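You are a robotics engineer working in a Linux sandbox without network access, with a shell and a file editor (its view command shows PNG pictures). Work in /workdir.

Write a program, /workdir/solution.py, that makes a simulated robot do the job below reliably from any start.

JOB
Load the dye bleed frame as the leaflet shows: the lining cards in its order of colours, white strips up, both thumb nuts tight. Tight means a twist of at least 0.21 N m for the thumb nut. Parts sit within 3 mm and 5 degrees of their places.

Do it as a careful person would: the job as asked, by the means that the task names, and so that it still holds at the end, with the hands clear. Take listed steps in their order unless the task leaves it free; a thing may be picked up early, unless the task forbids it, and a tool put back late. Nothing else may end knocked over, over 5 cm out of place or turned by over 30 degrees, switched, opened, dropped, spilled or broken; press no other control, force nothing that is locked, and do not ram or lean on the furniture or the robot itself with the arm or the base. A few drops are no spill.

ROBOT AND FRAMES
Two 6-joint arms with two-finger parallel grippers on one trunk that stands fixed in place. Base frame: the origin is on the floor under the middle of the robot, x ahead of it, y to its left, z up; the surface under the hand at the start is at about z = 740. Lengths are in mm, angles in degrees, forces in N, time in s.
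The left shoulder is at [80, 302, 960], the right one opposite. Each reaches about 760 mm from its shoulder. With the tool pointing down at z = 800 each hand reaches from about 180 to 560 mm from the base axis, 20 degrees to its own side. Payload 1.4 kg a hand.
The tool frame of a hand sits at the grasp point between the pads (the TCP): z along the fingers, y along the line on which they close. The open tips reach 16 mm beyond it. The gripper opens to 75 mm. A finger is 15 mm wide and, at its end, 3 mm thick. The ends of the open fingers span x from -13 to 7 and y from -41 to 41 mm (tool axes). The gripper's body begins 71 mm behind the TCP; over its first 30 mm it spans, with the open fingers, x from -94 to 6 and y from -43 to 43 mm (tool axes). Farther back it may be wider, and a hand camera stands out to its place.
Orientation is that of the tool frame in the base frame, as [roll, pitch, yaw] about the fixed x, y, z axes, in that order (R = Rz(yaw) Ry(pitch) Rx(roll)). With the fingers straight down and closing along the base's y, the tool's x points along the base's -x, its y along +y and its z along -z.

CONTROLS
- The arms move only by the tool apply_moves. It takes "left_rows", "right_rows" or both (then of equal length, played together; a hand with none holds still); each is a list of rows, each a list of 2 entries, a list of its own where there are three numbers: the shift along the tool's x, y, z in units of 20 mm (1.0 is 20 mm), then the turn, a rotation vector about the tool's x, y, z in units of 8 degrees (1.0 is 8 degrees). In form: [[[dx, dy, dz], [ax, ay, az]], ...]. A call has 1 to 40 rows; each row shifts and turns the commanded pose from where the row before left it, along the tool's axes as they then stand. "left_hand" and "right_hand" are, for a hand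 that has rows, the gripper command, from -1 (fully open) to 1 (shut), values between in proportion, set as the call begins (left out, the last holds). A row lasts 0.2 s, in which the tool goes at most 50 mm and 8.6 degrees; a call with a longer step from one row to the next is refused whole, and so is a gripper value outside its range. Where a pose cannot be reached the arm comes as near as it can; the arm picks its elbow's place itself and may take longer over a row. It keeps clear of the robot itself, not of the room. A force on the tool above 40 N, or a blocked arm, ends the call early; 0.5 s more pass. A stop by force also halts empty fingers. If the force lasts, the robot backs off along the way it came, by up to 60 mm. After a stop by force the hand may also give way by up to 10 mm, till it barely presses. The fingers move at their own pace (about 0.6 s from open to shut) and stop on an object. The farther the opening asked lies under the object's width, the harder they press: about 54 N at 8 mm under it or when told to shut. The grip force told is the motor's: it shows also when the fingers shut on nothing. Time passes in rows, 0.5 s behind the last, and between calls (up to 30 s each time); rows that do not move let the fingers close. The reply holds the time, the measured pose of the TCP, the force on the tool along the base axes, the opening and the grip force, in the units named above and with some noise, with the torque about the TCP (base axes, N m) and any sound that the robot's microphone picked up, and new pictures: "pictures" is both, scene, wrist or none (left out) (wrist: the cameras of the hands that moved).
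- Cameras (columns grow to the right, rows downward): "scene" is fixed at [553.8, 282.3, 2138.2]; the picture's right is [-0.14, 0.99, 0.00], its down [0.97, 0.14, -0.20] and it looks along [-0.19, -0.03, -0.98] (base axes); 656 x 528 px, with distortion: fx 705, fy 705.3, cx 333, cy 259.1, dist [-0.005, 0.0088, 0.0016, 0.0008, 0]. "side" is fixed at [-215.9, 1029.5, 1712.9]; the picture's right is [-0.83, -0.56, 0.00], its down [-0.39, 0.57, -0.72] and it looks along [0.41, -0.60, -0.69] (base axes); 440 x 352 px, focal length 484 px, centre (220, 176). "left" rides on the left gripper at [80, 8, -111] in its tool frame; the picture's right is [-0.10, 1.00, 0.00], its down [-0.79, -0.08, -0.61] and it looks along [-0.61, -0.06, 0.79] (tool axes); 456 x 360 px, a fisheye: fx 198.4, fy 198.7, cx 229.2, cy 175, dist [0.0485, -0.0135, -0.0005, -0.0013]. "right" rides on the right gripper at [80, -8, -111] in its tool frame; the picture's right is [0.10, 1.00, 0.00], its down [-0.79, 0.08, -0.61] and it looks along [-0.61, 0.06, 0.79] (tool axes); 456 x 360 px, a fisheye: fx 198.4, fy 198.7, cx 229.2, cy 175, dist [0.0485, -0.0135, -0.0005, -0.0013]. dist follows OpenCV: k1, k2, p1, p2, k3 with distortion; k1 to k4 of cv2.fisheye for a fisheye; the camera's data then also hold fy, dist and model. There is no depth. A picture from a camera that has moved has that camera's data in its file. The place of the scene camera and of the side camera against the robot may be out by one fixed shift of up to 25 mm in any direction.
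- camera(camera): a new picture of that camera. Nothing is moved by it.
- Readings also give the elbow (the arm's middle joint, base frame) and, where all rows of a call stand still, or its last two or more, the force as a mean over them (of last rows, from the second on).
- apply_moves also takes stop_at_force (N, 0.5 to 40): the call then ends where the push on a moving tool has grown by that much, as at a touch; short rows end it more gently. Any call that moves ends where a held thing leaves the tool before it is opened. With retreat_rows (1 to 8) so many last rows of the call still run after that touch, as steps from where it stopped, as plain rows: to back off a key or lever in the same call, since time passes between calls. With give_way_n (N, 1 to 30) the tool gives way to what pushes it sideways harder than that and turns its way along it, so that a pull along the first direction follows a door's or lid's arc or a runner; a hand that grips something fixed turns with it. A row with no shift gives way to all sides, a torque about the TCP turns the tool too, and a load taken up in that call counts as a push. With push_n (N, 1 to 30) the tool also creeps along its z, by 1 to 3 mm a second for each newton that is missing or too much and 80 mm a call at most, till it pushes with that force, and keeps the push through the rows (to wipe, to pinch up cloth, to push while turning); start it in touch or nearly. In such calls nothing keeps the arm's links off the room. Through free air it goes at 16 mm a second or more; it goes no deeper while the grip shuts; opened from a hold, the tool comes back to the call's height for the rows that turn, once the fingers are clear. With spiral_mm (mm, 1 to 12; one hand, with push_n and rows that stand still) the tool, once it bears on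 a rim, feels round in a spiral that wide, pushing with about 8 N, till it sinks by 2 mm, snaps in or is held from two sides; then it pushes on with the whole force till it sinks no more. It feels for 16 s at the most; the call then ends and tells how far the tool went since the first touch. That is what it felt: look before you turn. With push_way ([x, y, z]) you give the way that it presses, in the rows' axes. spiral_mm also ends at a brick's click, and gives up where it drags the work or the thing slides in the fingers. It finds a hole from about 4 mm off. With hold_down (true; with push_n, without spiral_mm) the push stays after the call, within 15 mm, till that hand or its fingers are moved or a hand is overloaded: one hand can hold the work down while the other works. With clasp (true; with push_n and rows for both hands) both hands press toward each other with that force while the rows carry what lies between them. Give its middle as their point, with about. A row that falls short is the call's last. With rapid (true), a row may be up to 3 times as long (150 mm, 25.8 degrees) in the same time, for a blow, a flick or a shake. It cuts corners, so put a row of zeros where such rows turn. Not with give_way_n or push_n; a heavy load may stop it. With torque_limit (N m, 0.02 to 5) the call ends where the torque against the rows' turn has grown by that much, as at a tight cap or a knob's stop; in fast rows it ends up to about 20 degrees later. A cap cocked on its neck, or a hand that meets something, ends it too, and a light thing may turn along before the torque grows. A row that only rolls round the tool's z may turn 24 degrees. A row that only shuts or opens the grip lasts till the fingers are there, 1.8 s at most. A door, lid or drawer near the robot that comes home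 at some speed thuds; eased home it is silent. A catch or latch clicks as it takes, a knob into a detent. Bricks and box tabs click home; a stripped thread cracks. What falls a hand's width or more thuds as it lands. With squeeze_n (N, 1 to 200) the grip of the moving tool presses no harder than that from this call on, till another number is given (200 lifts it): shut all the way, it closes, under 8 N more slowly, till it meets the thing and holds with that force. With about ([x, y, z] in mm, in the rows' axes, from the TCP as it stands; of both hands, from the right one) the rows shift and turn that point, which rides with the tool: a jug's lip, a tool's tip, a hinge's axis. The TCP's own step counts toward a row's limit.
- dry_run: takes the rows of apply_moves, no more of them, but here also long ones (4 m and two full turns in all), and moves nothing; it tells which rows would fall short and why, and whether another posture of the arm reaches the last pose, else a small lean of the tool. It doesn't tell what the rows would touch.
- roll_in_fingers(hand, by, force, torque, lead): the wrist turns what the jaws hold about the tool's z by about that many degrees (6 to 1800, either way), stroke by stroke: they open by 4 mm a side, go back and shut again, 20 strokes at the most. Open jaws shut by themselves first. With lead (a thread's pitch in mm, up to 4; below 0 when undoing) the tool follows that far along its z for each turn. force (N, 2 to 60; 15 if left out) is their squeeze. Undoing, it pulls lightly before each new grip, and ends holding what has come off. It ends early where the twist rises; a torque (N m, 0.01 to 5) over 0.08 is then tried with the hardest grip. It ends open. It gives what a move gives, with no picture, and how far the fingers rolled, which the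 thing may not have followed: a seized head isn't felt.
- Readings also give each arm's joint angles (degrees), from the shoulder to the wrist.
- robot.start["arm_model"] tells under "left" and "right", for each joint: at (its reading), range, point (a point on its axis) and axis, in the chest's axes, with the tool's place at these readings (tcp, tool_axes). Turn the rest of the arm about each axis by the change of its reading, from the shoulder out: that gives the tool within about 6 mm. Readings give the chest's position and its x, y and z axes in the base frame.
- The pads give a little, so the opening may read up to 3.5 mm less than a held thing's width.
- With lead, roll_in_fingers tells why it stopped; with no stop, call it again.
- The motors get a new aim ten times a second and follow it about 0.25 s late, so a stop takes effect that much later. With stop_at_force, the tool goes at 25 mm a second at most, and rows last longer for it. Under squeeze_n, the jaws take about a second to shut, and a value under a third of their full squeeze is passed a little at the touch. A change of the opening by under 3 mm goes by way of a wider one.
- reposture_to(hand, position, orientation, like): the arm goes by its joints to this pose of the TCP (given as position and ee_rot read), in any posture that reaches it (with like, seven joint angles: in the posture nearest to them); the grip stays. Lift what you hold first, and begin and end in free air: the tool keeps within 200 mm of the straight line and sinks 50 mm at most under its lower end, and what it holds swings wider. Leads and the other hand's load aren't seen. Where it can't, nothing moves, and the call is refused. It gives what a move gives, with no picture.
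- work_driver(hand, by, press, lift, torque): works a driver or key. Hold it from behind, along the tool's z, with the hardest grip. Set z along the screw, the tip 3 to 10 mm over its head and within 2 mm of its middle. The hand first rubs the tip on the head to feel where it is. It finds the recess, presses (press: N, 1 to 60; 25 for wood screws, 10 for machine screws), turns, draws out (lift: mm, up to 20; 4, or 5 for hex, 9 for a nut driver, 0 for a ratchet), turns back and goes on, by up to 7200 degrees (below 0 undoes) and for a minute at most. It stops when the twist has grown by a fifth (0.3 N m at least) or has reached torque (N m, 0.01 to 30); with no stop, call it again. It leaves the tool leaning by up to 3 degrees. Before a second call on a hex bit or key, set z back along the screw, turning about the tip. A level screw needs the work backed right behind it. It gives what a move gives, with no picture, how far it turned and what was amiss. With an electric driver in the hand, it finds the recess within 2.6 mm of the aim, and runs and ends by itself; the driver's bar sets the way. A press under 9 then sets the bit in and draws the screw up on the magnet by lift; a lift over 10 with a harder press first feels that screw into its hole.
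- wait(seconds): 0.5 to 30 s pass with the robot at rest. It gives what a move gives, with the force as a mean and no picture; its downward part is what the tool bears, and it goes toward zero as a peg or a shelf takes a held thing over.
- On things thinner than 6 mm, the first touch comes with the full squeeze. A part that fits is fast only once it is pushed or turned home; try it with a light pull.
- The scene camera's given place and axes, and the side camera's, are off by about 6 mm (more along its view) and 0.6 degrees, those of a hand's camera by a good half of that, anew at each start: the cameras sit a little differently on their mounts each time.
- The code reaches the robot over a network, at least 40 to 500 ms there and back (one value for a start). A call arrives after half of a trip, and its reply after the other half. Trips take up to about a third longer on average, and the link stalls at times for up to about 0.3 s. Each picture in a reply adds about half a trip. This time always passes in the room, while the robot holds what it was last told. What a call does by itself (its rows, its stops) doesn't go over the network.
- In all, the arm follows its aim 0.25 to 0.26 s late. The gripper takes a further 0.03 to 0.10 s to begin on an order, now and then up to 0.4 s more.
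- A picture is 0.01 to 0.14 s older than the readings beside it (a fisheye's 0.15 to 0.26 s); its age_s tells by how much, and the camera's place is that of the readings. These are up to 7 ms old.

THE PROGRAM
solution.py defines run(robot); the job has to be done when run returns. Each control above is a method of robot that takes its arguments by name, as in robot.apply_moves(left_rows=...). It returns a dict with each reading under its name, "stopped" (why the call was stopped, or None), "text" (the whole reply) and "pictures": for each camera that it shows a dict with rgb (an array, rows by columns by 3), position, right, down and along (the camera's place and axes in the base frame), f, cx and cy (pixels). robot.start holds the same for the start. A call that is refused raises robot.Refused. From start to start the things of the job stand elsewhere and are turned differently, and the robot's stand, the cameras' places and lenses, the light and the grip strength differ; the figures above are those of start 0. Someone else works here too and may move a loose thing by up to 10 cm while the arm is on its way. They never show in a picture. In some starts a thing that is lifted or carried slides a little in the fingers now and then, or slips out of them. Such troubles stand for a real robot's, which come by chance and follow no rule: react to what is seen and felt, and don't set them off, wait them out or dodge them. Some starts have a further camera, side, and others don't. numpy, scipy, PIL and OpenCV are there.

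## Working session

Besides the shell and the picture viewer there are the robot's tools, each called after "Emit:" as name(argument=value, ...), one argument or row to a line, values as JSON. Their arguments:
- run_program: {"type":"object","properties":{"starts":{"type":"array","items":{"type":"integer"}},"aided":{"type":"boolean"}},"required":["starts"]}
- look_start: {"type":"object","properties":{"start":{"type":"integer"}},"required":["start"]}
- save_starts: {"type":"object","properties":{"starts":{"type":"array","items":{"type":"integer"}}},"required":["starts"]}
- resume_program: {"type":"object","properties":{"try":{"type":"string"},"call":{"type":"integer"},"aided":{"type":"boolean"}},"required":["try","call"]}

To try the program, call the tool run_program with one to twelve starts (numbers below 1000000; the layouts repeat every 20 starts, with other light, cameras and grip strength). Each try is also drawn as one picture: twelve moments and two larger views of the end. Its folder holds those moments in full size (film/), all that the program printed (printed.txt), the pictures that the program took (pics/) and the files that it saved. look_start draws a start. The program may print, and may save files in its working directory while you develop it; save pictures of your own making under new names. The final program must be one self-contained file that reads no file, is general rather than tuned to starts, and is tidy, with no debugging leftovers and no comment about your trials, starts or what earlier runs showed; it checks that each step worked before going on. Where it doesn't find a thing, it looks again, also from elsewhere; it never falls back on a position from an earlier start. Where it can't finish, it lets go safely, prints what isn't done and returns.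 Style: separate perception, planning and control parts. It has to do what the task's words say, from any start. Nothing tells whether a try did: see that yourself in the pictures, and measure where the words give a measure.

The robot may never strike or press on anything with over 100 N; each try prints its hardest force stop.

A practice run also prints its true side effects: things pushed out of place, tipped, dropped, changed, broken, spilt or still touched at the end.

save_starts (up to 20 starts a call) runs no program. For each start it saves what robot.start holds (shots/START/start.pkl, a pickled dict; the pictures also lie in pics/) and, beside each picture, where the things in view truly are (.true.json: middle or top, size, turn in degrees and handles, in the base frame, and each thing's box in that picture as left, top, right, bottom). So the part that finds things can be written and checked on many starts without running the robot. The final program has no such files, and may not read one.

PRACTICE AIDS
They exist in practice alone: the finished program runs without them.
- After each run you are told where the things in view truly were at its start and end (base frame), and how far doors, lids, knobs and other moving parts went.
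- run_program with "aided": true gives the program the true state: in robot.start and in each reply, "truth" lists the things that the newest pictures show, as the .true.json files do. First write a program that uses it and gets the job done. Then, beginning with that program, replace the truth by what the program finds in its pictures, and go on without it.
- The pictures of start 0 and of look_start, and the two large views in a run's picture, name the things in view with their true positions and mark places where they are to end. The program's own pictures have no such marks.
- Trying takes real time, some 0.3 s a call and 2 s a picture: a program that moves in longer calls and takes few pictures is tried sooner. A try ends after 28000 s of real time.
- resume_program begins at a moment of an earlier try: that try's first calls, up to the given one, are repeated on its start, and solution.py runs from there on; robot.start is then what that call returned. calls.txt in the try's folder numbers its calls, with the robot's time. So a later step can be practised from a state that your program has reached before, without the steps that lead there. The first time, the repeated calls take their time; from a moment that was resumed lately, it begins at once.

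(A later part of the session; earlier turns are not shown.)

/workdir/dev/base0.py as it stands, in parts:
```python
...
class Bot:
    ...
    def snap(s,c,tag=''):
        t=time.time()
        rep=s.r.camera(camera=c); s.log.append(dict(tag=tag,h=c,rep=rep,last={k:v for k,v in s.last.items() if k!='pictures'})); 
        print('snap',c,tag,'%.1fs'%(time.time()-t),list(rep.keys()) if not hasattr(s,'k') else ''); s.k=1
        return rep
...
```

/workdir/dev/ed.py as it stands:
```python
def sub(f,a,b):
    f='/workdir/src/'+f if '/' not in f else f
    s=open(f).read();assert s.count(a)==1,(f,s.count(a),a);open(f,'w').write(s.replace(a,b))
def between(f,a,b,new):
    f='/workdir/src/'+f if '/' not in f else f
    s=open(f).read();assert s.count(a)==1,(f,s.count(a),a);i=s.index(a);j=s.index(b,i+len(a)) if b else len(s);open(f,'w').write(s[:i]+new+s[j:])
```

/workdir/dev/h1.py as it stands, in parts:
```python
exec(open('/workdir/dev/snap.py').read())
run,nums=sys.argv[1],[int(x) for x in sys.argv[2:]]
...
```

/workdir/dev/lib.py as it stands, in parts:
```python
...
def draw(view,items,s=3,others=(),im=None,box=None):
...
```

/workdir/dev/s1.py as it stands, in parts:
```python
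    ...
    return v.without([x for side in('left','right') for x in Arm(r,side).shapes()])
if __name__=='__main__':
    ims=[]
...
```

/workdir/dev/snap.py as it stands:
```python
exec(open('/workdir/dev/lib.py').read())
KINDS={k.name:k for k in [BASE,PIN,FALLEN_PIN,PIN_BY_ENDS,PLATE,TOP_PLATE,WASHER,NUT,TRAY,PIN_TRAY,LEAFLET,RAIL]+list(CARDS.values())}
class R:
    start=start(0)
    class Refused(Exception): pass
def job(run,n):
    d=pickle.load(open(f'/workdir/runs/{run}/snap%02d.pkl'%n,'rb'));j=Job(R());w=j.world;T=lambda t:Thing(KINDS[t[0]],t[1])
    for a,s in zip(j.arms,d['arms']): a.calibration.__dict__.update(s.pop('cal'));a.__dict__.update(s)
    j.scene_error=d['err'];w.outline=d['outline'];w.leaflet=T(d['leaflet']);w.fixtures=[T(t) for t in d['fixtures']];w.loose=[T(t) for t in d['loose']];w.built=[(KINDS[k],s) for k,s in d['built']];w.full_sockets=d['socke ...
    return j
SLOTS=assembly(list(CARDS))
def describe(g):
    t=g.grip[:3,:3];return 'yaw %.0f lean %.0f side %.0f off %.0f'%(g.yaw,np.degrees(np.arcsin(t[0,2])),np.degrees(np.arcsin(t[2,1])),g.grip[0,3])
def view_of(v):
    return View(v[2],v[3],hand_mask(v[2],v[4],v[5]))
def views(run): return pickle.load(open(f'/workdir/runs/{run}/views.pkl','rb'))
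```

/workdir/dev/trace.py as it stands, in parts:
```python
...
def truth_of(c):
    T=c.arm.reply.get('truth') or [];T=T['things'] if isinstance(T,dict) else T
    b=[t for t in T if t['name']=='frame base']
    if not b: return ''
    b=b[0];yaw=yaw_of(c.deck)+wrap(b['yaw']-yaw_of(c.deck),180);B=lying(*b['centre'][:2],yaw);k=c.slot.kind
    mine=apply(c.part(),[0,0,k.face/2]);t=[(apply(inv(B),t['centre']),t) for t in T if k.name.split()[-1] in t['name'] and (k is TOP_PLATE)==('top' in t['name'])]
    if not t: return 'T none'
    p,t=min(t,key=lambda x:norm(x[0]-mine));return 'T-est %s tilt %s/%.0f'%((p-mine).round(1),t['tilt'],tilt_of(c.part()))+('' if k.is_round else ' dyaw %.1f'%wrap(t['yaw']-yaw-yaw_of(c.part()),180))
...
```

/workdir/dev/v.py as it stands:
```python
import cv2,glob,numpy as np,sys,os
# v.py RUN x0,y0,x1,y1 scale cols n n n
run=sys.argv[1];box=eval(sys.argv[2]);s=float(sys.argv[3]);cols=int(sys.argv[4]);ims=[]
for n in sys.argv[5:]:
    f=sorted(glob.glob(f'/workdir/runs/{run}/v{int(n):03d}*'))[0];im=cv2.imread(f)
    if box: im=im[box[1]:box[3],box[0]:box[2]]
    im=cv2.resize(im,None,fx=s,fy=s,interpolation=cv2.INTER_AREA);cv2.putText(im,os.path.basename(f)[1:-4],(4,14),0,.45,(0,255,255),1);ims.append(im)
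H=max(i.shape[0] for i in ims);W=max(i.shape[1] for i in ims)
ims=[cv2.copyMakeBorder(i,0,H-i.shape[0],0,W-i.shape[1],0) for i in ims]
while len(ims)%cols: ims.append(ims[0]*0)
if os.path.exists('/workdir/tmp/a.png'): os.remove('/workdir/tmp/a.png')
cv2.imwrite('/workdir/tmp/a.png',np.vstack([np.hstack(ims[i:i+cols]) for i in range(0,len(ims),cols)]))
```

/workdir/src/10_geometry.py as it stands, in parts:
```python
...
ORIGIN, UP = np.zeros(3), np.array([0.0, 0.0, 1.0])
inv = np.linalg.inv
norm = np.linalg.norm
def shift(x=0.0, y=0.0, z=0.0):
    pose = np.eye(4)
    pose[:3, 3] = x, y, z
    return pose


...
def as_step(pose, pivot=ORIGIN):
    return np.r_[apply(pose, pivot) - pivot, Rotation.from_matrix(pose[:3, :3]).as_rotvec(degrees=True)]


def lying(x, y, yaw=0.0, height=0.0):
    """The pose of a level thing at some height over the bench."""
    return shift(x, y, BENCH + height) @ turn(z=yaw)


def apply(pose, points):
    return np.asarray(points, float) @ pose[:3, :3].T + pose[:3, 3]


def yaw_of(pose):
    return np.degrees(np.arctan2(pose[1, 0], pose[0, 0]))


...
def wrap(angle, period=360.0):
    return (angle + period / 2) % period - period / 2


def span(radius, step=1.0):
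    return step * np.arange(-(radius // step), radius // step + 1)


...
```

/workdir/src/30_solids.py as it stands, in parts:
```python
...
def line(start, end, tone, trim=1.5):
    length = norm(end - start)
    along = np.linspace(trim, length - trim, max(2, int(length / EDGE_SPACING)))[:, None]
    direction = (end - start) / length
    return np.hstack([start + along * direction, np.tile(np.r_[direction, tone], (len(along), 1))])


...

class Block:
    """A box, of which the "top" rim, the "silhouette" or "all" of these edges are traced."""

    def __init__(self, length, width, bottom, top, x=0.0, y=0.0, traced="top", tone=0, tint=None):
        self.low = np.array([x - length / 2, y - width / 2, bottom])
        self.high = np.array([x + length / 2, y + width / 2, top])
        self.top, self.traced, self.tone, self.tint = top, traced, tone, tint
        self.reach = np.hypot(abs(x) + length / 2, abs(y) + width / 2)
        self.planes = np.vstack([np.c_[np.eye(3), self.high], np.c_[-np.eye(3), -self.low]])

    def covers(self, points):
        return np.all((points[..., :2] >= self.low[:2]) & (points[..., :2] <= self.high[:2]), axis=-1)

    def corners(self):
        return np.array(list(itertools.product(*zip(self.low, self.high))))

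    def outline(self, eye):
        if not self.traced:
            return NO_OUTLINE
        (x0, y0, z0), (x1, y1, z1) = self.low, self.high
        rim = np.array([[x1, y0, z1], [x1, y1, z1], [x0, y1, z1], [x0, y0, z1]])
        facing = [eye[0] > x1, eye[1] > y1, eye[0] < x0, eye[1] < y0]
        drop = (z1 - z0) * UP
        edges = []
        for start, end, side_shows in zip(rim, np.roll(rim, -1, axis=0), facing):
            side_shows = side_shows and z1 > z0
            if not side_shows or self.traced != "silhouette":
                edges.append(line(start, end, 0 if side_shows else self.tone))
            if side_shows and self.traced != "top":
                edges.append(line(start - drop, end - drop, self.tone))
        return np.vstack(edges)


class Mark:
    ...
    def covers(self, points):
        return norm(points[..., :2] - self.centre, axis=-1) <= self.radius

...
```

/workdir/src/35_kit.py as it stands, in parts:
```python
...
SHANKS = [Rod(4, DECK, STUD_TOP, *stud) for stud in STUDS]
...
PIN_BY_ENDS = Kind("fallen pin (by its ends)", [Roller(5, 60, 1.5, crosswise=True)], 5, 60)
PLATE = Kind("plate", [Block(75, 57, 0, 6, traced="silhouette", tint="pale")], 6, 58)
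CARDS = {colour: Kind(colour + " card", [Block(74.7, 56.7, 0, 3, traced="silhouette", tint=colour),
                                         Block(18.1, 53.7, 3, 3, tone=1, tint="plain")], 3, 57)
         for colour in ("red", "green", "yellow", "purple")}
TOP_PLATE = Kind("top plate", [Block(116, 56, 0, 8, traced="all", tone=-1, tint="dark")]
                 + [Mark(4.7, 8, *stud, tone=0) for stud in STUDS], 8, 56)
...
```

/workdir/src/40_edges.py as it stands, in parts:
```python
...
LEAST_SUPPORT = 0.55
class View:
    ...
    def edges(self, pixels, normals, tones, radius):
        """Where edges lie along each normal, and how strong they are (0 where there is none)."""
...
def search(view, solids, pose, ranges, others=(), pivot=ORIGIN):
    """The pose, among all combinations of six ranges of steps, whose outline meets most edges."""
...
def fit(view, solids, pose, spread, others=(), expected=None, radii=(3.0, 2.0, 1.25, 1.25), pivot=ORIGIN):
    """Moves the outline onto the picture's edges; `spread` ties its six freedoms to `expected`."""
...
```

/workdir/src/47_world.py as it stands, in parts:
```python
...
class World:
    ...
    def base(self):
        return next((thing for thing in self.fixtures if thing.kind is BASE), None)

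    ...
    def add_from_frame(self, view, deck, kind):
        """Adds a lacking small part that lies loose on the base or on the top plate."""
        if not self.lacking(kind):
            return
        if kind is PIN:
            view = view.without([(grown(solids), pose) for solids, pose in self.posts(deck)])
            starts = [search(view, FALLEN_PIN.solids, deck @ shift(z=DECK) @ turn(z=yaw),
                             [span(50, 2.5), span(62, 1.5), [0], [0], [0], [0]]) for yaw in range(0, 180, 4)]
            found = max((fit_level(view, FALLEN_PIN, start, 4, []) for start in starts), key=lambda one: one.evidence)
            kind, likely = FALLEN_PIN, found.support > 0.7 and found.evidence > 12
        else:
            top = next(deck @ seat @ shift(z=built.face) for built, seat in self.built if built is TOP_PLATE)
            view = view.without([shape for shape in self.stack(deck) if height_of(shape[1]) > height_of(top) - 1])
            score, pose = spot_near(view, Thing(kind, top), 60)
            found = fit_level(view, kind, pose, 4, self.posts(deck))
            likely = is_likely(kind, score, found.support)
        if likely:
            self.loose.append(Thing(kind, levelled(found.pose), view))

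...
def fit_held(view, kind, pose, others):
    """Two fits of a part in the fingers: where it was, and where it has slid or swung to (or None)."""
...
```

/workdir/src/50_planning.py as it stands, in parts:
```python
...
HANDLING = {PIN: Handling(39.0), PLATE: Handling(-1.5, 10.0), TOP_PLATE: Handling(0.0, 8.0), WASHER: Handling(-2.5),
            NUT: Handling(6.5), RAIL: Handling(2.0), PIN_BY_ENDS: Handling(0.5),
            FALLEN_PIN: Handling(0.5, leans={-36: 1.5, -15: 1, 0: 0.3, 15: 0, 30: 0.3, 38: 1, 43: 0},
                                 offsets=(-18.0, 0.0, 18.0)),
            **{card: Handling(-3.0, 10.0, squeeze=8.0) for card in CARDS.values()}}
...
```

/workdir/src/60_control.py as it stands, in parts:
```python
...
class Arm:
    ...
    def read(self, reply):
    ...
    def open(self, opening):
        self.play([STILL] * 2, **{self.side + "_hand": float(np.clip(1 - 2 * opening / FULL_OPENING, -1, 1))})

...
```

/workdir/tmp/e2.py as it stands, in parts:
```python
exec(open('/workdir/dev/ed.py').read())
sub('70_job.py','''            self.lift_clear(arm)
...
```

View /workdir/tmp/a.png

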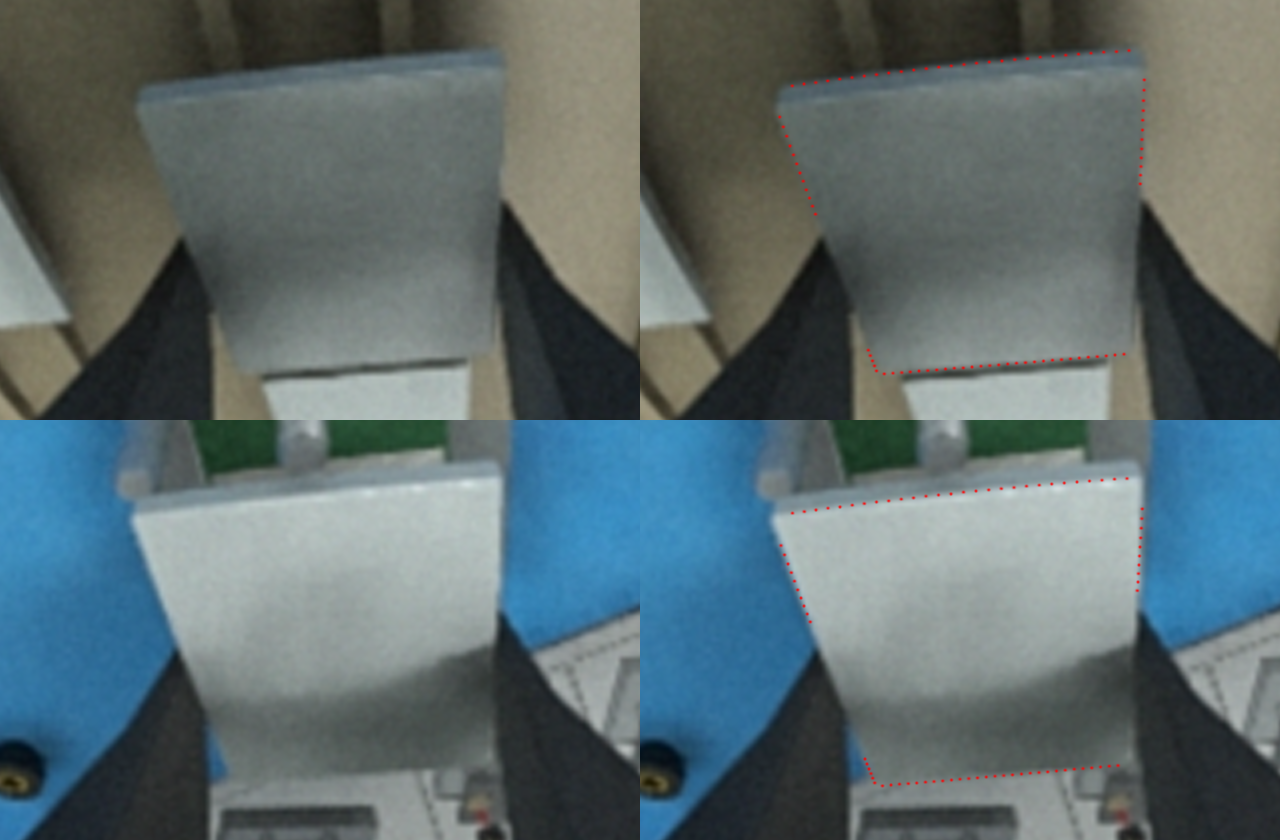

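```bash
cd /workdir && cat > dev/h2.py <<'E'
exec(open('/workdir/dev/snap.py').read())
import collections
def others_of(oth): return [((KINDS[n].solids if n in KINDS else SHANKS),p) for n,p in oth]
def sequences(run,names):
    V,F=views(run);seqs=[];last=None;base={}
    for n,tag,vi,kn,p0,p1,oth in F:
        if tag=='level' and kn=='base': base[vi]=p1
        if tag!='held' or kn not in names: continue
        v=V[vi];tool=v[3]@inv(v[4]);h0=inv(tool)@p0
        if last is None or min(np.abs(h0-x).max() for x in last)>1e-6: seqs.append([]) 
        clear=True
        last=[h0,inv(tool)@p1];T=v[7] or [];T=T['things'] if isinstance(T,dict) else T
        tr=None
        if vi in base:
            b=[t for t in T if t['name']=='frame base'];k=KINDS[kn]
            if b:
                deck=base[vi];b=b[0];yaw=yaw_of(deck)+wrap(b['yaw']-yaw_of(deck),180);B=lying(*b['centre'][:2],yaw)
                mine=apply(inv(deck)@p1,[0,0,k.face/2]);t=[apply(inv(B),t['centre']) for t in T if k.name.split()[-1] in t['name'] and (k is TOP_PLATE)==('top' in t['name'])]
                if t:
                    p=min(t,key=lambda x:norm(x-mine))
                    if norm(p-mine)<12: tr=apply(deck,p)
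        seqs[-1].append(dict(n=n,v=v,tool=tool,h0=h0,h1=last[1],oth=others_of(oth),tr=tr,kind=KINDS[kn],run=run))
    for s in seqs:
        for a,b in zip(s,s[1:]): a['clear']=np.abs(b['h0']-a['h1']).max()<1e-6
        s[-1]['clear']=False
        for i,a in enumerate(s): a['first']=i<2
    return seqs
def replay(seq,fh):
    held=seq[0]['h0'];out=[]
    for a in seq:
        v=view_of(a['v']);k=a['kind'];steady,slid=fh(v,k,a['tool']@held,a['oth'])
        if slid or ((a['first'] or not a['oth']) and steady.support>LEAST_SUPPORT): held=inv(a['tool'])@(slid or steady).pose
        if a['tr'] is not None: out.append((a['n'],bool(slid),apply(inv(a['tool']@held),a['tr'])-[0,0,k.face/2]))
    return out
def stats(names,variants,runs=None):
    seqs=[s for r in (runs or sorted(glob.glob('/workdir/runs/022_*'))) for s in sequences(r.split('/')[-1],names) if any(a['tr'] is not None for a in s)]
    for name,setup in variants.items():
        fh=setup();E=[];bad=[]
        for s in seqs:
            o=replay(s[:6],fh)
            if not o: continue
            e=np.median([x[2] for x in o],axis=0);E.append(e)
            if np.abs(e[:2]).max()>1.8: bad.append((s[0]['run'][9:],s[0]['n'],e.round(1).tolist()))
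        E=np.array(E);print(name,len(E),'mean',E.mean(0),'sd',E.std(0),'bad',bad,flush=True)
if __name__=='__main__':
    def sil(): PLATE.solids[0].traced='silhouette';return fit_held
    def al(): PLATE.solids[0].traced='all';return fit_held
    stats(['plate'],dict(sil=sil,all=al))
E
time python3 dev/h2.py
```

```text
sil 55 mean [-0.55 -0.04 -0.46] sd [0.97 0.35 0.3 ] bad [('12', 61, [-3.3, 0.1, -0.9]), ('13', 68, [-3.5, -0.4, 0.2]), ('13', 256, [-3.4, -0.5, -0.1]), ('19', 178, [-3.2, 0.0, -0.3]), ('5', 217, [-3.6, -0.1, -0.0])]
all 55 mean [-0.25 -0.05 -0.52] sd [0.94 0.35 0.34] bad [('1', 225, [-4.1, 0.2, 0.3]), ('1', 273, [-4.9, -0.1, 0.5])]
real	0m44.875s
user	0m43.151s
sys	0m1.429s
```

```bash
cd /workdir && cat > dev/h3.py <<'E'
use=None
exec(open('/workdir/dev/h2.py').read().split("if __name__")[0])
PLATE.solids[0].traced='all'
ims=[]
for s in sequences('022_start1',['plate']):
    if s[0]['n'] in (225,273):
        held=s[0]['h0']
        for a in s[:3]:
            v=view_of(a['v']);k=a['kind'];steady,slid=fit_held(v,k,a['tool']@held,a['oth'])
            print(a['n'],steady.support,steady.evidence,slid and (slid.support,slid.evidence),as_step(inv(a['tool']@held)@(slid or steady).pose))
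            held=inv(a['tool'])@(slid or steady).pose
            ims.append(draw(v,[(k.solids,a['tool']@held)],3,box=(420,330)))
cv2.imwrite('/workdir/tmp/a.png',np.vstack([np.hstack(ims[:3]),np.hstack(ims[3:])]))
E
python3 dev/h3.py
```

```text
225 0.6896551724137931 17.788935020568378 None [ 0.66 -0.23 -0.94  0.46  2.02 -0.47]
227 0.7350427350427351 27.52808463229442 None [ 0.52  0.01 -0.35 -0.55 -0.14  0.04]
229 0.75 29.838295403045066 None [-0.08  0.1   0.12  0.08  0.03  0.08]
273 0.7222222222222222 15.91449425361576 None [ 1.25 -0.08 -1.35 -0.58  2.05 -0.7 ]
275 0.6727272727272727 16.92387371685065 None [ 0.32 -0.15 -0.37 -0.11  0.21 -0.03]
277 0.7155963302752294 21.470386729608858 None [0.13 0.1  0.01 0.14 0.02 0.18]
```

View /workdir/tmp/a.png

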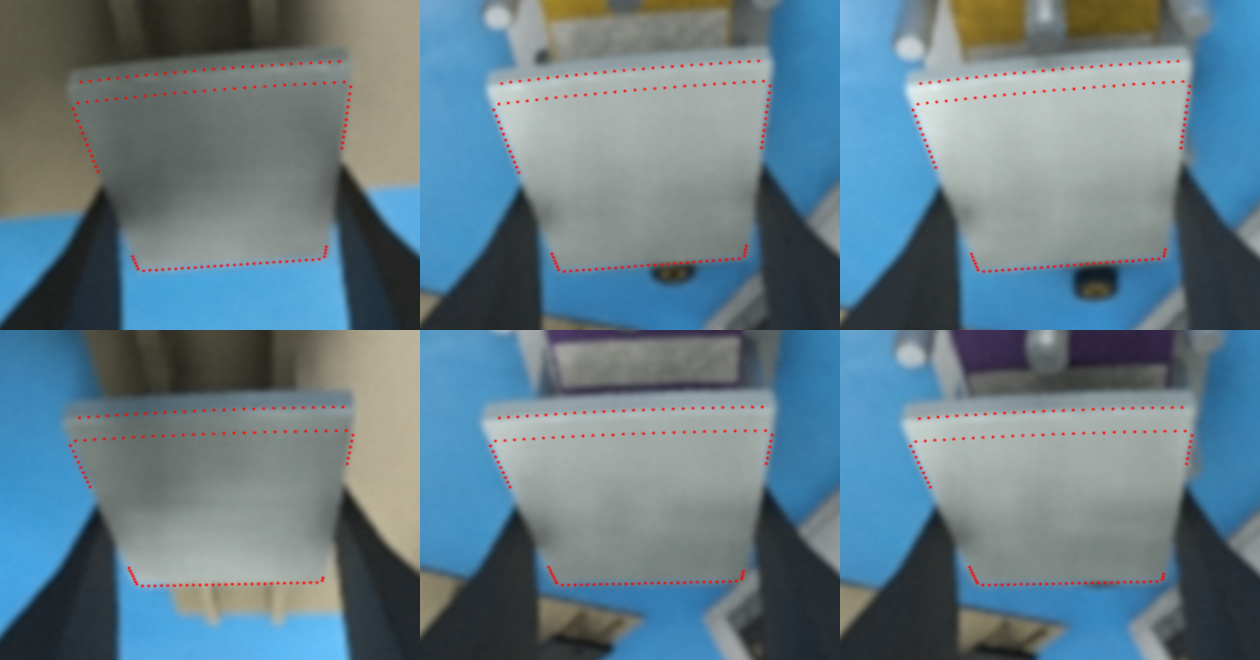

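```bash
cd /workdir && cat > dev/h4.py <<'E'
exec(open('/workdir/dev/h2.py').read().split("if __name__")[0])
def make(extra,pen=0.6):
  def fit_held(view, kind, pose, others):
    pivot, spin = min(kind.face, HANDLING[kind].tips + 5) * UP, 0.01 if kind.is_round else 1.0
    steady = fit(view, kind.solids, pose, [1.0, 0.5, 1.0, 1.2, 1.3, spin], others, pivot=pivot)
    best, best_evidence = None, steady.evidence + 2
    ranges = [[span(2.4, 0.6), [0], np.arange(-7, 2.1), [0], span(10, 1), [0]]]+extra
    ranges += [[span(9, 1.5), span(1.5, 1.5), span(7.5, 1.5), [0], span(30, 2), [0]]] * int(steady.support < 0.7)
    starts = [search(view, kind.solids, steady.pose, steps, others, pivot) for steps in ranges]
    spread, penalty = [1.0, 0.5, 1.0, 1.2, 2.0, spin], pen
    for start in starts:
        found = fit(view, kind.solids, start, spread, others, radii=(2, 1.25, 1.25), pivot=pivot)
        step = as_step(inv(steady.pose) @ found.pose, pivot)
        evidence = found.evidence - penalty * norm(step[:3]) - 0.25 * abs(step[4])
        if evidence > best_evidence and found.support > LEAST_SUPPORT:
            best, best_evidence = found, evidence
    return steady, best
  return fit_held
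wide=[[span(6,0.6),[0],span(2,1),[0],span(5,1),[0]]]
if __name__=='__main__':
    def al(): PLATE.solids[0].traced='all';return make(wide)
    stats(['plate'],dict(allwide=al))
    def c0(): return fit_held
    def c1(): return make(wide)
    def c2():
        for c in CARDS.values(): c.solids[0].traced='all'
        return make(wide)
    stats([c.name for c in CARDS.values()],dict(c0=c0,c1=c1,c2=c2))
    stats(['top plate'],dict(c0=c0,c1=c1))
    stats(['washer'],dict(c0=c0))
    stats(['pin'],dict(c0=c0))
E
time python3 dev/h4.py
```

```text
allwide 55 mean [-0.25 -0.05 -0.52] sd [0.91 0.35 0.33] bad [('1', 225, [-4.1, 0.2, 0.3]), ('1', 273, [-4.5, -0.1, 0.4])]
c0 44 mean [-0.35 -0.05 -0.55] sd [0.38 0.28 0.31] bad []
c1 44 mean [-0.35 -0.05 -0.55] sd [0.38 0.28 0.31] bad []
c2 44 mean [-0.32 -0.05 -0.56] sd [0.4  0.28 0.31] bad []
c0 0 mean nan sd nan bad []
c1 0 mean nan sd nan bad []
c0 14 mean [-0.75  0.01 -0.05] sd [0.91 0.45 0.69] bad [('1', 320, [-2.0, 0.2, 0.9]), ('19', 381, [-2.1, 0.5, 0.7])]
c0 51 mean [-0.64  0.11 -0.32] sd [0.97 0.47 1.23] bad [('1', 63, [-2.0, -0.1, -0.3]), ('12', 50, [-2.0, -1.0, 0.8]), ('19', 77, [-2.6, 1.0, 2.2]), ('3', 36, [-2.3, 0.6, 0.3]), ('4', 14, [-2.1, -0.2, 0.3]), ('4', 26, [-2.4, 1.3, 1.4]), ('7', 27, [-1.9, -0.7, 0.5]), ('9', 17, [-2.8, 0.6, 1.1]), ('9', 41, [-2.0, 0.4, -0.2])]<string>:44: RuntimeWarning: Mean of empty slice.
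numpy/_core/_methods.py:144: RuntimeWarning: invalid value encountered in scalar divide
  ret = ret.dtype.type(ret / rcount)
numpy/_core/_methods.py:222: RuntimeWarning: Degrees of freedom <= 0 for slice
  ret = _var(a, axis=axis, dtype=dtype, out=out, ddof=ddof,
numpy/_core/_methods.py:180: RuntimeWarning: invalid value encountered in divide
  arrmean = um.true_divide(arrmean, div, out=arrmean,
numpy/_core/_methods.py:214: RuntimeWarning: invalid value encountered in scalar divide
  ret = ret.dtype.type(ret / rcount)

real	1m56.533s
user	1m54.734s
sys	0m1.700s
```

```bash
cd /workdir && cat > dev/h3.py <<'E'
exec(open('/workdir/dev/h4.py').read().split("if __name__==")[0].replace('exec(open','exec(open'))
PLATE.solids[0].traced='all'
ims=[]
for s in sequences('022_start1',['plate']):
    if s[0]['n'] in (225,273):
        held=s[0]['h0']
        for a in s[:3]:
            v=view_of(a['v']);k=a['kind'];steady,slid=fit_held(v,k,a['tool']@held,a['oth']);pivot=3.5*UP
            alt=fit(v,k.solids,a['tool']@a['h1'],[1,.5,1,1.2,2,1],a['oth'],radii=(2,1.25,1.25),pivot=pivot)
            se=search(v,k.solids,steady.pose,wide[0],a['oth'],pivot);f2=fit(v,k.solids,se,[1,.5,1,1.2,2,1],a['oth'],radii=(2,1.25,1.25),pivot=pivot)
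            print(a['n'],'%.2f %.0f | %.2f %.0f'%(steady.support,steady.evidence,alt.support,alt.evidence),as_step(inv(steady.pose)@alt.pose),'search',as_step(inv(steady.pose)@se,pivot),'%.0f'%f2.evidence,as_step(inv(steady.pose)@f2.pose))
            held=inv(a['tool'])@(slid or steady).pose
            ims.append(draw(v,[(k.solids,alt.pose)],3,box=(420,330)))
cv2.imwrite('/workdir/tmp/a.png',np.vstack([np.hstack(ims[:3]),np.hstack(ims[3:])]))
E
python3 dev/h3.py
```

```text
225 0.69 18 | 0.76 26 [-3.15  0.17  0.5   0.08 -1.91  0.4 ] search [-1.2 -0.  -2.  -0.  -3.  -0. ] 21 [-1.58  0.34 -0.76 -0.35 -2.66 -0.22]
227 0.74 28 | 0.77 32 [-3.39  0.18  0.7   0.48 -1.83  0.46] search [-2.4  0.  -1.   0.  -3.   0. ] 30 [-4.47  0.17  0.77  0.39 -2.66  0.52]
229 0.75 30 | 0.75 31 [-3.51  0.12  0.72  0.5  -1.84  0.39] search [-2.4 -0.  -1.   0.  -3.  -0. ] 34 [-4.5   0.13  0.77  0.33 -2.63  0.44]
273 0.72 16 | 0.83 28 [-4.21  0.16  0.59  0.36 -1.89  0.44] search [-3. -0. -1.  0. -3.  0.] 17 [-5.22  0.23  0.55  0.07 -2.7   0.61]
275 0.67 17 | 0.93 36 [-4.42  0.15  0.73  0.31 -1.82  0.31] search [-4.2 -0.  -0.   0.  -3.   0. ] 23 [-5.75  0.14  0.77  0.18 -2.71  0.42]
277 0.72 21 | 0.84 31 [-4.42  0.14  0.68  0.12 -1.87  0.27] search [-4.2  0.   0.  -0.  -3.  -0. ] 26 [-5.89  0.1   0.85  0.22 -2.68  0.37]
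```

View /workdir/tmp/a.png

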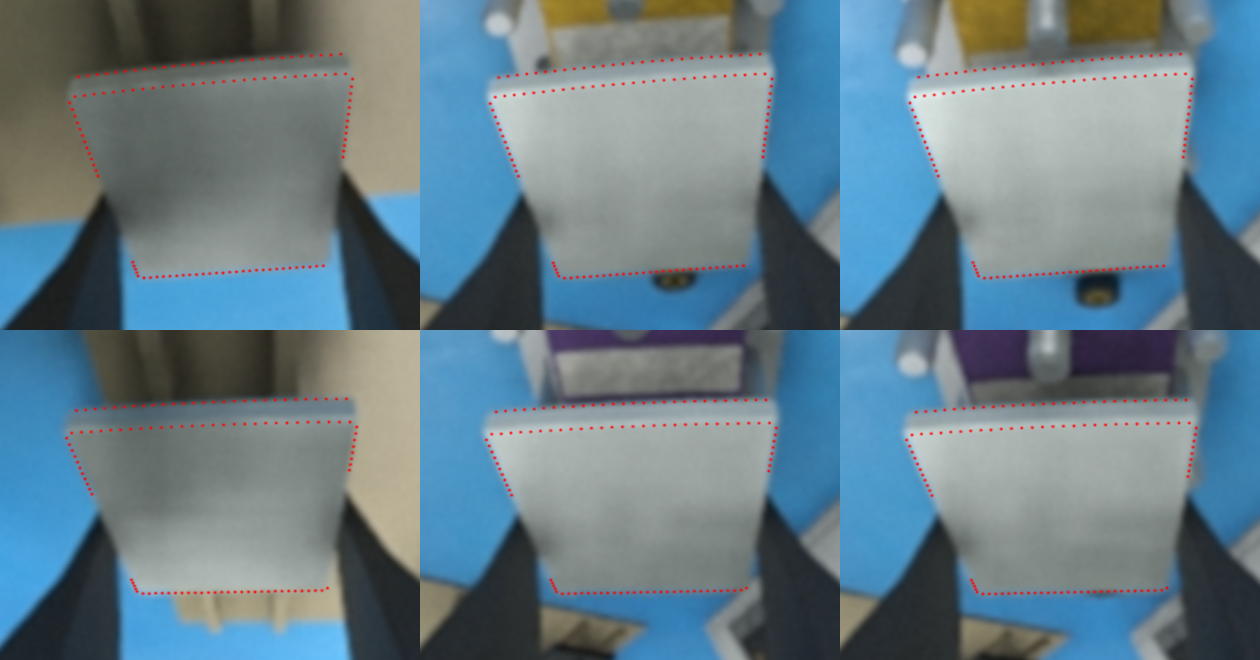

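```bash
cd /workdir && python3 - <<'E'
exec(open('dev/ed.py').read())
between('30_solids.py','class Block:','    def covers(self, points):','''class Block:
    """A box, of which the "top" rim or "all" level edges are traced. Where a side shows, its upper
    edge lies lower by the bevel."""

    def __init__(self, length, width, bottom, top, x=0.0, y=0.0, traced="top", tone=0, tint=None, bevel=0.0):
        self.low = np.array([x - length / 2, y - width / 2, bottom])
        self.high = np.array([x + length / 2, y + width / 2, top])
        self.top, self.traced, self.tone, self.tint, self.bevel = top, traced, tone, tint, bevel
        self.reach = np.hypot(abs(x) + length / 2, abs(y) + width / 2)
        self.planes = np.vstack([np.c_[np.eye(3), self.high], np.c_[-np.eye(3), -self.low]])

''')
sub('30_solids.py','''                edges.append(line(start, end, 0 if side_shows else self.tone))
''','''                upper = self.bevel * side_shows * UP
                edges.append(line(start - upper, end - upper, 0 if side_shows else self.tone))
''')
E
cat > dev/h5.py <<'E'
exec(open('/workdir/dev/h4.py').read().split("if __name__==")[0].replace('exec(open','exec(open'))
seqs=[s for r in sorted(glob.glob('/workdir/runs/022_*')) for s in sequences(r.split('/')[-1],['plate']) if any(a['tr'] is not None for a in s)]
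items=[]
for s in seqs:
    for a in s[1:3]:
        if a['tr'] is not None and abs((apply(inv(a['tool']@a['h1']),a['tr']))[0])<1.5: items.append((view_of(a['v']),a))
PLATE.solids[0].traced='all'
for b in (0,0.5,1,1.5,2,2.5):
    PLATE.solids[0].bevel=b;R=[]
    for v,a in items:
        f=fit(v,PLATE.solids,a['tool']@a['h1'],[1,.5,1,1.2,1.3,1],a['oth'],radii=(2,1.25,1.25),pivot=3.5*UP)
        R.append(np.r_[f.support,f.evidence,apply(inv(f.pose),a['tr'])-[0,0,3]])
    print(b,np.mean(R,0),np.std(R,0))
E
python3 dev/h5.py
```

```text
0 [ 0.82 34.19 -0.25 -0.04 -0.51] [0.09 8.16 0.5  0.46 0.36]
0.5 [ 0.78 32.86 -0.18 -0.04 -0.5 ] [0.06 5.7  0.5  0.44 0.36]
1 [ 0.89 39.79 -0.16 -0.02 -0.48] [0.08 8.11 0.46 0.45 0.35]
1.5 [ 0.94 45.31 -0.27 -0.03 -0.47] [0.06 9.03 0.46 0.45 0.35]
2 [ 0.93 42.71 -0.39 -0.03 -0.5 ] [0.07 8.81 0.49 0.45 0.36]
2.5 [ 0.78 33.17 -0.39 -0.03 -0.48] [0.1  7.91 0.53 0.46 0.37]
```

```bash
cd /workdir && python3 - <<'E'
exec(open('dev/ed.py').read())
sub('35_kit.py','Block(75, 57, 0, 6, traced="silhouette", tint="pale")','Block(75, 57, 0, 6, traced="all", tint="pale", bevel=1.5)')
E
cat > dev/h6.py <<'E'
exec(open('/workdir/dev/h4.py').read().split("if __name__==")[0].replace('exec(open','exec(open'))
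stats(['plate'],dict(plain=lambda:fit_held,wide=lambda:make(wide)))
# robustness: start 3 mm off
import random
seqs=[s for r in sorted(glob.glob('/workdir/runs/022_*')) for s in sequences(r.split('/')[-1],['plate']) if any(a['tr'] is not None for a in s)]
for name,fh in (('plain',fit_held),('wide',make(wide))):
  for off in (3,-3):
    bad=0
    for s in seqs:
        t=[dict(a) for a in s[:4]];t[0]['h0']=t[0]['h0']@shift(x=off);o=replay(t,fh)
        bad+=bool(o) and abs(o[-1][2][0])>1.8
    print(name,off,bad)
# top plate bevel
items=[(view_of(a['v']),a) for r in sorted(glob.glob('/workdir/runs/022_*')) for s in sequences(r.split('/')[-1],['top plate']) for a in s[:3]]
for b in (0,0.5,1,1.5,2):
    TOP_PLATE.solids[0].bevel=b;R=[]
    for v,a in items:
        f=fit(v,TOP_PLATE.solids,a['tool']@a['h1'],[1,.5,1,1.2,1.3,1],a['oth'],radii=(2,1.25,1.25),pivot=3.5*UP)
        R.append(np.r_[f.support,f.evidence,as_step(inv(a['tool']@a['h1'])@f.pose)])
    print(b,np.mean(R,0))
E
python3 dev/h6.py
```

```text
plain 55 mean [-0.28 -0.05 -0.48] sd [0.38 0.35 0.28] bad []
wide 55 mean [-0.27 -0.06 -0.48] sd [0.38 0.35 0.28] bad []
plain 3 1
plain -3 0
wide 3 1
wide -3 0
0 [ 0.77 53.07  0.01  0.   -0.   -0.   -0.   -0.  ]
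0.5 [ 0.77 52.48  0.09  0.01 -0.01 -0.06  0.02 -0.  ]
1 [ 0.74 49.45  0.05  0.   -0.01 -0.    0.01 -0.  ]
1.5 [ 0.73 48.45  0.02  0.   -0.   -0.    0.   -0.  ]
2 [ 0.72 47.74  0.01  0.   -0.01  0.   -0.   -0.  ]
```

```bash
cd /workdir && n=$(grep -n "#626 .*NOT DOWN" runs/022_start12/out.txt | cut -d: -f1); sed -n "$((n-42)),$((n+3))p" runs/022_start12/out.txt | cut -c1-130 | grep -v "level base"; grep -n "let go" runs/022_start12/out.txt | sed -n 13,15p;  grep -A8 "FILL 13" runs/022_start*/out.txt | head -0; for s in 1 3 8 12 13 7 19; do awk '/FILL 13/{f=1} /FILL 14/{f=0} f&&/let go/' runs/022_start$s/out.txt; done
```

```text
 859.3 #555     level top plate [ 0.52 -5.15 -1.85 -0.17 -0.23 -0.19] sup 0.94 ev 81 z 10.2 v290
 861.8 #557     level top plate [-0.84 -0.04 -2.52 -0.11 -0.36 -0.01] sup 0.92 ev 81 z 9.5 v291
 867.8 #562     settle True [ 0.27 -0.88  0.61 -0.92  0.01 -0.12]
 874.9 #566   shut 55.1 tips [ 7.5   6.99 13.57 13.06] [-5.6 -2.4  0.8]
 877.4 #568     held top plate [ 1.68 -0.01 -0.59  0.1  -0.31 -0.04] sup 0.70 ev 32 z 32.1 v292
 877.4 #568 PUT down right 25
 882.2 #570     held top plate [-0.08  0.04  0.04 -0.14 -0.05 -0.04] sup 0.83 ev 53 z 24.2 v293
 886.6 #574     settle True [ 0.9   0.51  2.09 -0.23  0.48  0.16]
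 888.0 #575   let go at [-258.57  -19.88   12.47   -0.14   -0.1    41.55] [ 0.3 -2.   3.2]
 890.8 #577 pick left top plate [370.72 -16.01 752.  ]
 903.4 #581     level top plate [-7.14 -0.3   2.44  0.13  0.7  -0.06] sup 0.94 ev 90 z 14.4 v294
 905.9 #583     level top plate [-0.79  1.22  2.57  0.15  0.81 -0.05] sup 0.84 ev 72 z 14.6 v295
 909.6 #586     settle True [-0.83 -0.37 -1.19  0.53  0.17 -0.8 ]
 915.3 #589   shut 55.1 tips [14.12 14.49 17.72 18.08] [-1.8  1.3  1.2]
 918.0 #591     held top plate [-0.75 -0.17 -0.1  -0.07 -1.09  0.33] sup 0.75 ev 50 z 32.9 v296
 924.4 #593     held top plate [ 0.05  0.09 -0.1  -0.1   0.03  0.12] sup 0.71 ev 42 z 101.0 v298
 924.4 #593       at [ -4.6  -0.5 102. ] T none
 924.4 #593  enter 86.0 tilt 0 drop 0.8 lean 19
 926.9 #595     held top plate [-0.01 -0.09  0.05 -0.37 -0.04 -0.15] sup 0.75 ev 45 z 84.7 v300
 926.9 #595       at [-0.6  2.  85.7] T none
 928.1 #596     settle True [ 0.38  0.08  2.03  0.18 -0.04 -0.31]
 929.0 #597     held top plate [ 0.02 -0.09 -0.04 -0.11 -0.05 -0.08] sup 0.75 ev 45 z 85.7 v302
 929.0 #597       at [ 0.   0.4 85.8] T none
 939.7 #607     settle False [ 0.2  -0.07  3.86  0.23 -0.08 -0.96]
 940.6 #608     held top plate [ 0.1  -0.08 -0.06 -0.1  -0.07 -0.04] sup 0.78 ev 47 z 85.1 v304
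 940.6 #608       at [-0.3  0.2 85. ] T none
 951.4 #618     settle False [ 0.19 -0.29  4.71  0.28 -0.02 -0.56]
 952.3 #619     held top plate [ 0.07 -0.08 -0.04 -0.11 -0.08 -0.04] sup 0.76 ev 46 z 84.5 v306
 952.3 #619       at [-0.2  0.9 84.2] T none
 956.0 #622     held top plate [ 0.04 -0.02  0.04 -0.24 -0.04 -0.06] sup 0.83 ev 52 z 75.1 v308
 956.0 #622       at [-0.1  1.4 76.1] T none
 956.0 #622   excess -9.7 [-2.2  1.5 -2.2]
 956.0 #622   passed 86.0 top plate
 961.7 #626     held top plate [-0.29 -0.04  0.14  0.02  1.54 -0.1 ] sup 0.79 ev 42 z 66.7 v310
 961.7 #626       at [ 0.4  0.8 68. ] T none
 961.7 #626   NOT DOWN
 965.9 #629     held top plate [-0.18  0.01  0.09 -0.05  1.5  -0.02] sup 0.74 ev 45 z 98.0 v312
 965.9 #629       at [-1.1  2.2 98.2] T none
578: 809.1 #535   let go at [ 0.34  0.22 55.3   0.28  0.04 -0.05] [ 2.1 -0.8  0.1]
605: 888.0 #575   let go at [-258.57  -19.88   12.47   -0.14   -0.1    41.55] [ 0.3 -2.   3.2]
715:1078.0 #727   let go at [ 0.15  0.42 58.68  0.6   0.2  -0.12] [-0.4  0.6  0.2]
1022.0 #611   let go at [-287.66  245.21   11.61    0.48    0.05  -30.21] [-0.8 -1.   2.2]
1098.2 #649   let go at [ -0.01   0.88  59.36   0.33  -0.97 179.9 ] [0.5 0.1 1.5]
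 912.2 #531   let go at [-330.35  228.11   12.44    0.1     0.03  -17.75] [-1.2 -1.1  1.7]
 971.7 #568   let go at [  -0.79    0.5    60.71    0.05    0.85 -179.7 ] [-3.  -0.8  1.5]
 815.3 #517   let go at [-227.22  112.95   12.63    0.01    0.25    3.86] [-1.1 -0.9  2. ]
 887.9 #571   let go at [   0.24    0.44   59.54   -0.07    1.79 -179.83] [-1.1  0.2  0.6]
 888.0 #575   let go at [-258.57  -19.88   12.47   -0.14   -0.1    41.55] [ 0.3 -2.   3.2]
1078.0 #727   let go at [ 0.15  0.42 58.68  0.6   0.2  -0.12] [-0.4  0.6  0.2]
1198.1 #757   let go at [ 0.38  0.52 59.55 -0.05  0.04 -0.07] [-0.8  0.7  1.8]
1460.9 #791   let go at [-328.    175.38   12.47    0.27    0.02    2.45] [-0.3 -0.7  1.1]
1541.7 #836   let go at [ 0.73 -0.26 61.38 -5.62  0.03  0.14] [ 4.9 -0.6  0. ]
1306.7 #681   let go at [-34.73 396.51  11.     0.4   -0.35 -61.61] [-2.5 -2.3  2.7]
1396.7 #739   let go at [  0.38  -0.07  61.44  -1.3   -0.94 179.95] [-0.4  0.4  0. ]
```

```bash
cd /workdir && python3 dev/v.py 022_start12 150,100,750,520 0.7 3 308 310 312; sed -n 655,716p runs/022_start12/out.txt | grep -v "level base\|settle" | cut -c1-120; grep -n "^ *62[0-9]\b" runs/022_start12/calls.txt | cut -c1-200
```

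```text
 995.4 #656     held top plate [-0.57 -0.04  0.13 -0.08 -0.43 -0.05] sup 0.73 ev 40 z 75.9 v320
 995.4 #656       at [ 0.3  0.3 76. ] T none
 995.4 #656   excess -9.8 [-3.   0.5 -1.6]
 995.4 #656   passed 86.0 top plate
1001.1 #660     held top plate [ 0.07 -0.03  0.05 -0.26  0.05 -0.08] sup 0.81 ev 44 z 67.8 v322
1001.1 #660       at [ 0.1  0.5 69.5] T none
1001.1 #660   NOT DOWN
1005.3 #663     held top plate [-0.01 -0.04  0.02 -0.06  0.   -0.06] sup 0.75 ev 47 z 98.4 v324
1005.3 #663       at [-1.5  2.4 98. ] T none
1005.3 #663  enter 86.0 tilt 0 drop 0.7 lean 21
1007.4 #665     held top plate [ 0.31  0.05 -0.03 -0.13  0.1   0.03] sup 0.72 ev 40 z 87.2 v326
1007.4 #665       at [-0.7  1.4 88.2] T none
1012.8 #670     held top plate [ 0.06  0.01 -0.02 -0.05 -0.03  0.04] sup 0.73 ev 43 z 87.2 v328
1012.8 #670       at [-2.4 -0.8 87.2] T none
1020.3 #677     held top plate [-0.1   0.02  0.01 -0.02 -0.18  0.04] sup 0.77 ev 47 z 86.3 v330
1020.3 #677       at [-1.2 -0.4 86. ] T none
1031.9 #688     held top plate [-0.03  0.03  0.02 -0.09 -0.11  0.06] sup 0.62 ev 26 z 86.4 v332
1031.9 #688       at [-0.3  0.3 86.3] T none
1035.6 #691     held top plate [ 0.17 -0.01  0.01 -0.21 -0.1  -0.  ] sup 0.81 ev 51 z 78.3 v334
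1035.6 #691       at [-0.3  1.  78.9] T none
1035.6 #691   excess -7.0 [ 0.4  1.4 -1.1]
1035.6 #691   passed 86.0 top plate
1041.5 #695     held top plate [ 0.   -0.04  0.11 -0.16 -0.03 -0.1 ] sup 0.81 ev 45 z 67.9 v336
1041.5 #695       at [ 0.1  0.8 69.5] T none
1041.5 #695   NOT DOWN
1045.7 #698     held top plate [-0.02  0.01  0.02  0.01 -0.1   0.01] sup 0.74 ev 44 z 97.8 v338
1045.7 #698       at [-1.5  2.4 97.5] T none
1045.7 #698  enter 86.0 tilt 0 drop 0.7 lean 21
1047.8 #700     held top plate [ 0.19  0.03  0.01 -0.17  0.06  0.02] sup 0.68 ev 34 z 88.1 v340
1047.8 #700       at [-0.4  0.3 89.2] T none
1059.6 #711     held top plate [-0.56  0.02  0.12  0.55 -0.08  0.06] sup 0.65 ev 31 z 84.7 v342
1059.6 #711       at [ 0.6  0.3 84.3] T none
1071.4 #722     held top plate [ 0.13  0.02 -0.03 -0.   -0.03  0.04] sup 0.68 ev 34 z 85.7 v344
1071.4 #722       at [ 0.8 -0.2 85.3] T none
1075.1 #725     held top plate [ 0.17 -0.01 -0.01 -0.19  0.02 -0.03] sup 0.77 ev 43 z 77.8 v346
1075.1 #725       at [ 0.2  1.  77.8] T none
1075.1 #725   excess -8.0 [ 1.2 -0.3 -1.4]
1075.1 #725   passed 86.0 top plate
1078.0 #727     held top plate [-0.04 -0.07  0.05 -0.09  0.01 -0.09] sup 0.66 ev 25 z 58.7 v348
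1078.0 #727       at [ 0.3  0.6 59.6] T none
1078.0 #727   let go at [ 0.15  0.42 58.68  0.6   0.2  -0.12] [-0.4  0.6  0.2]
620:620 953.9 s apply_moves
621:621 955.1 s apply_moves
622:622 956.0 s apply_moves
623:623 958.0 s apply_moves
624:624 959.5 s apply_moves
625:625 960.9 s apply_moves
626:626 961.7 s apply_moves
627:627 964.2 s apply_moves
628:628 965.1 s apply_moves
629:629 965.9 s apply_moves
```

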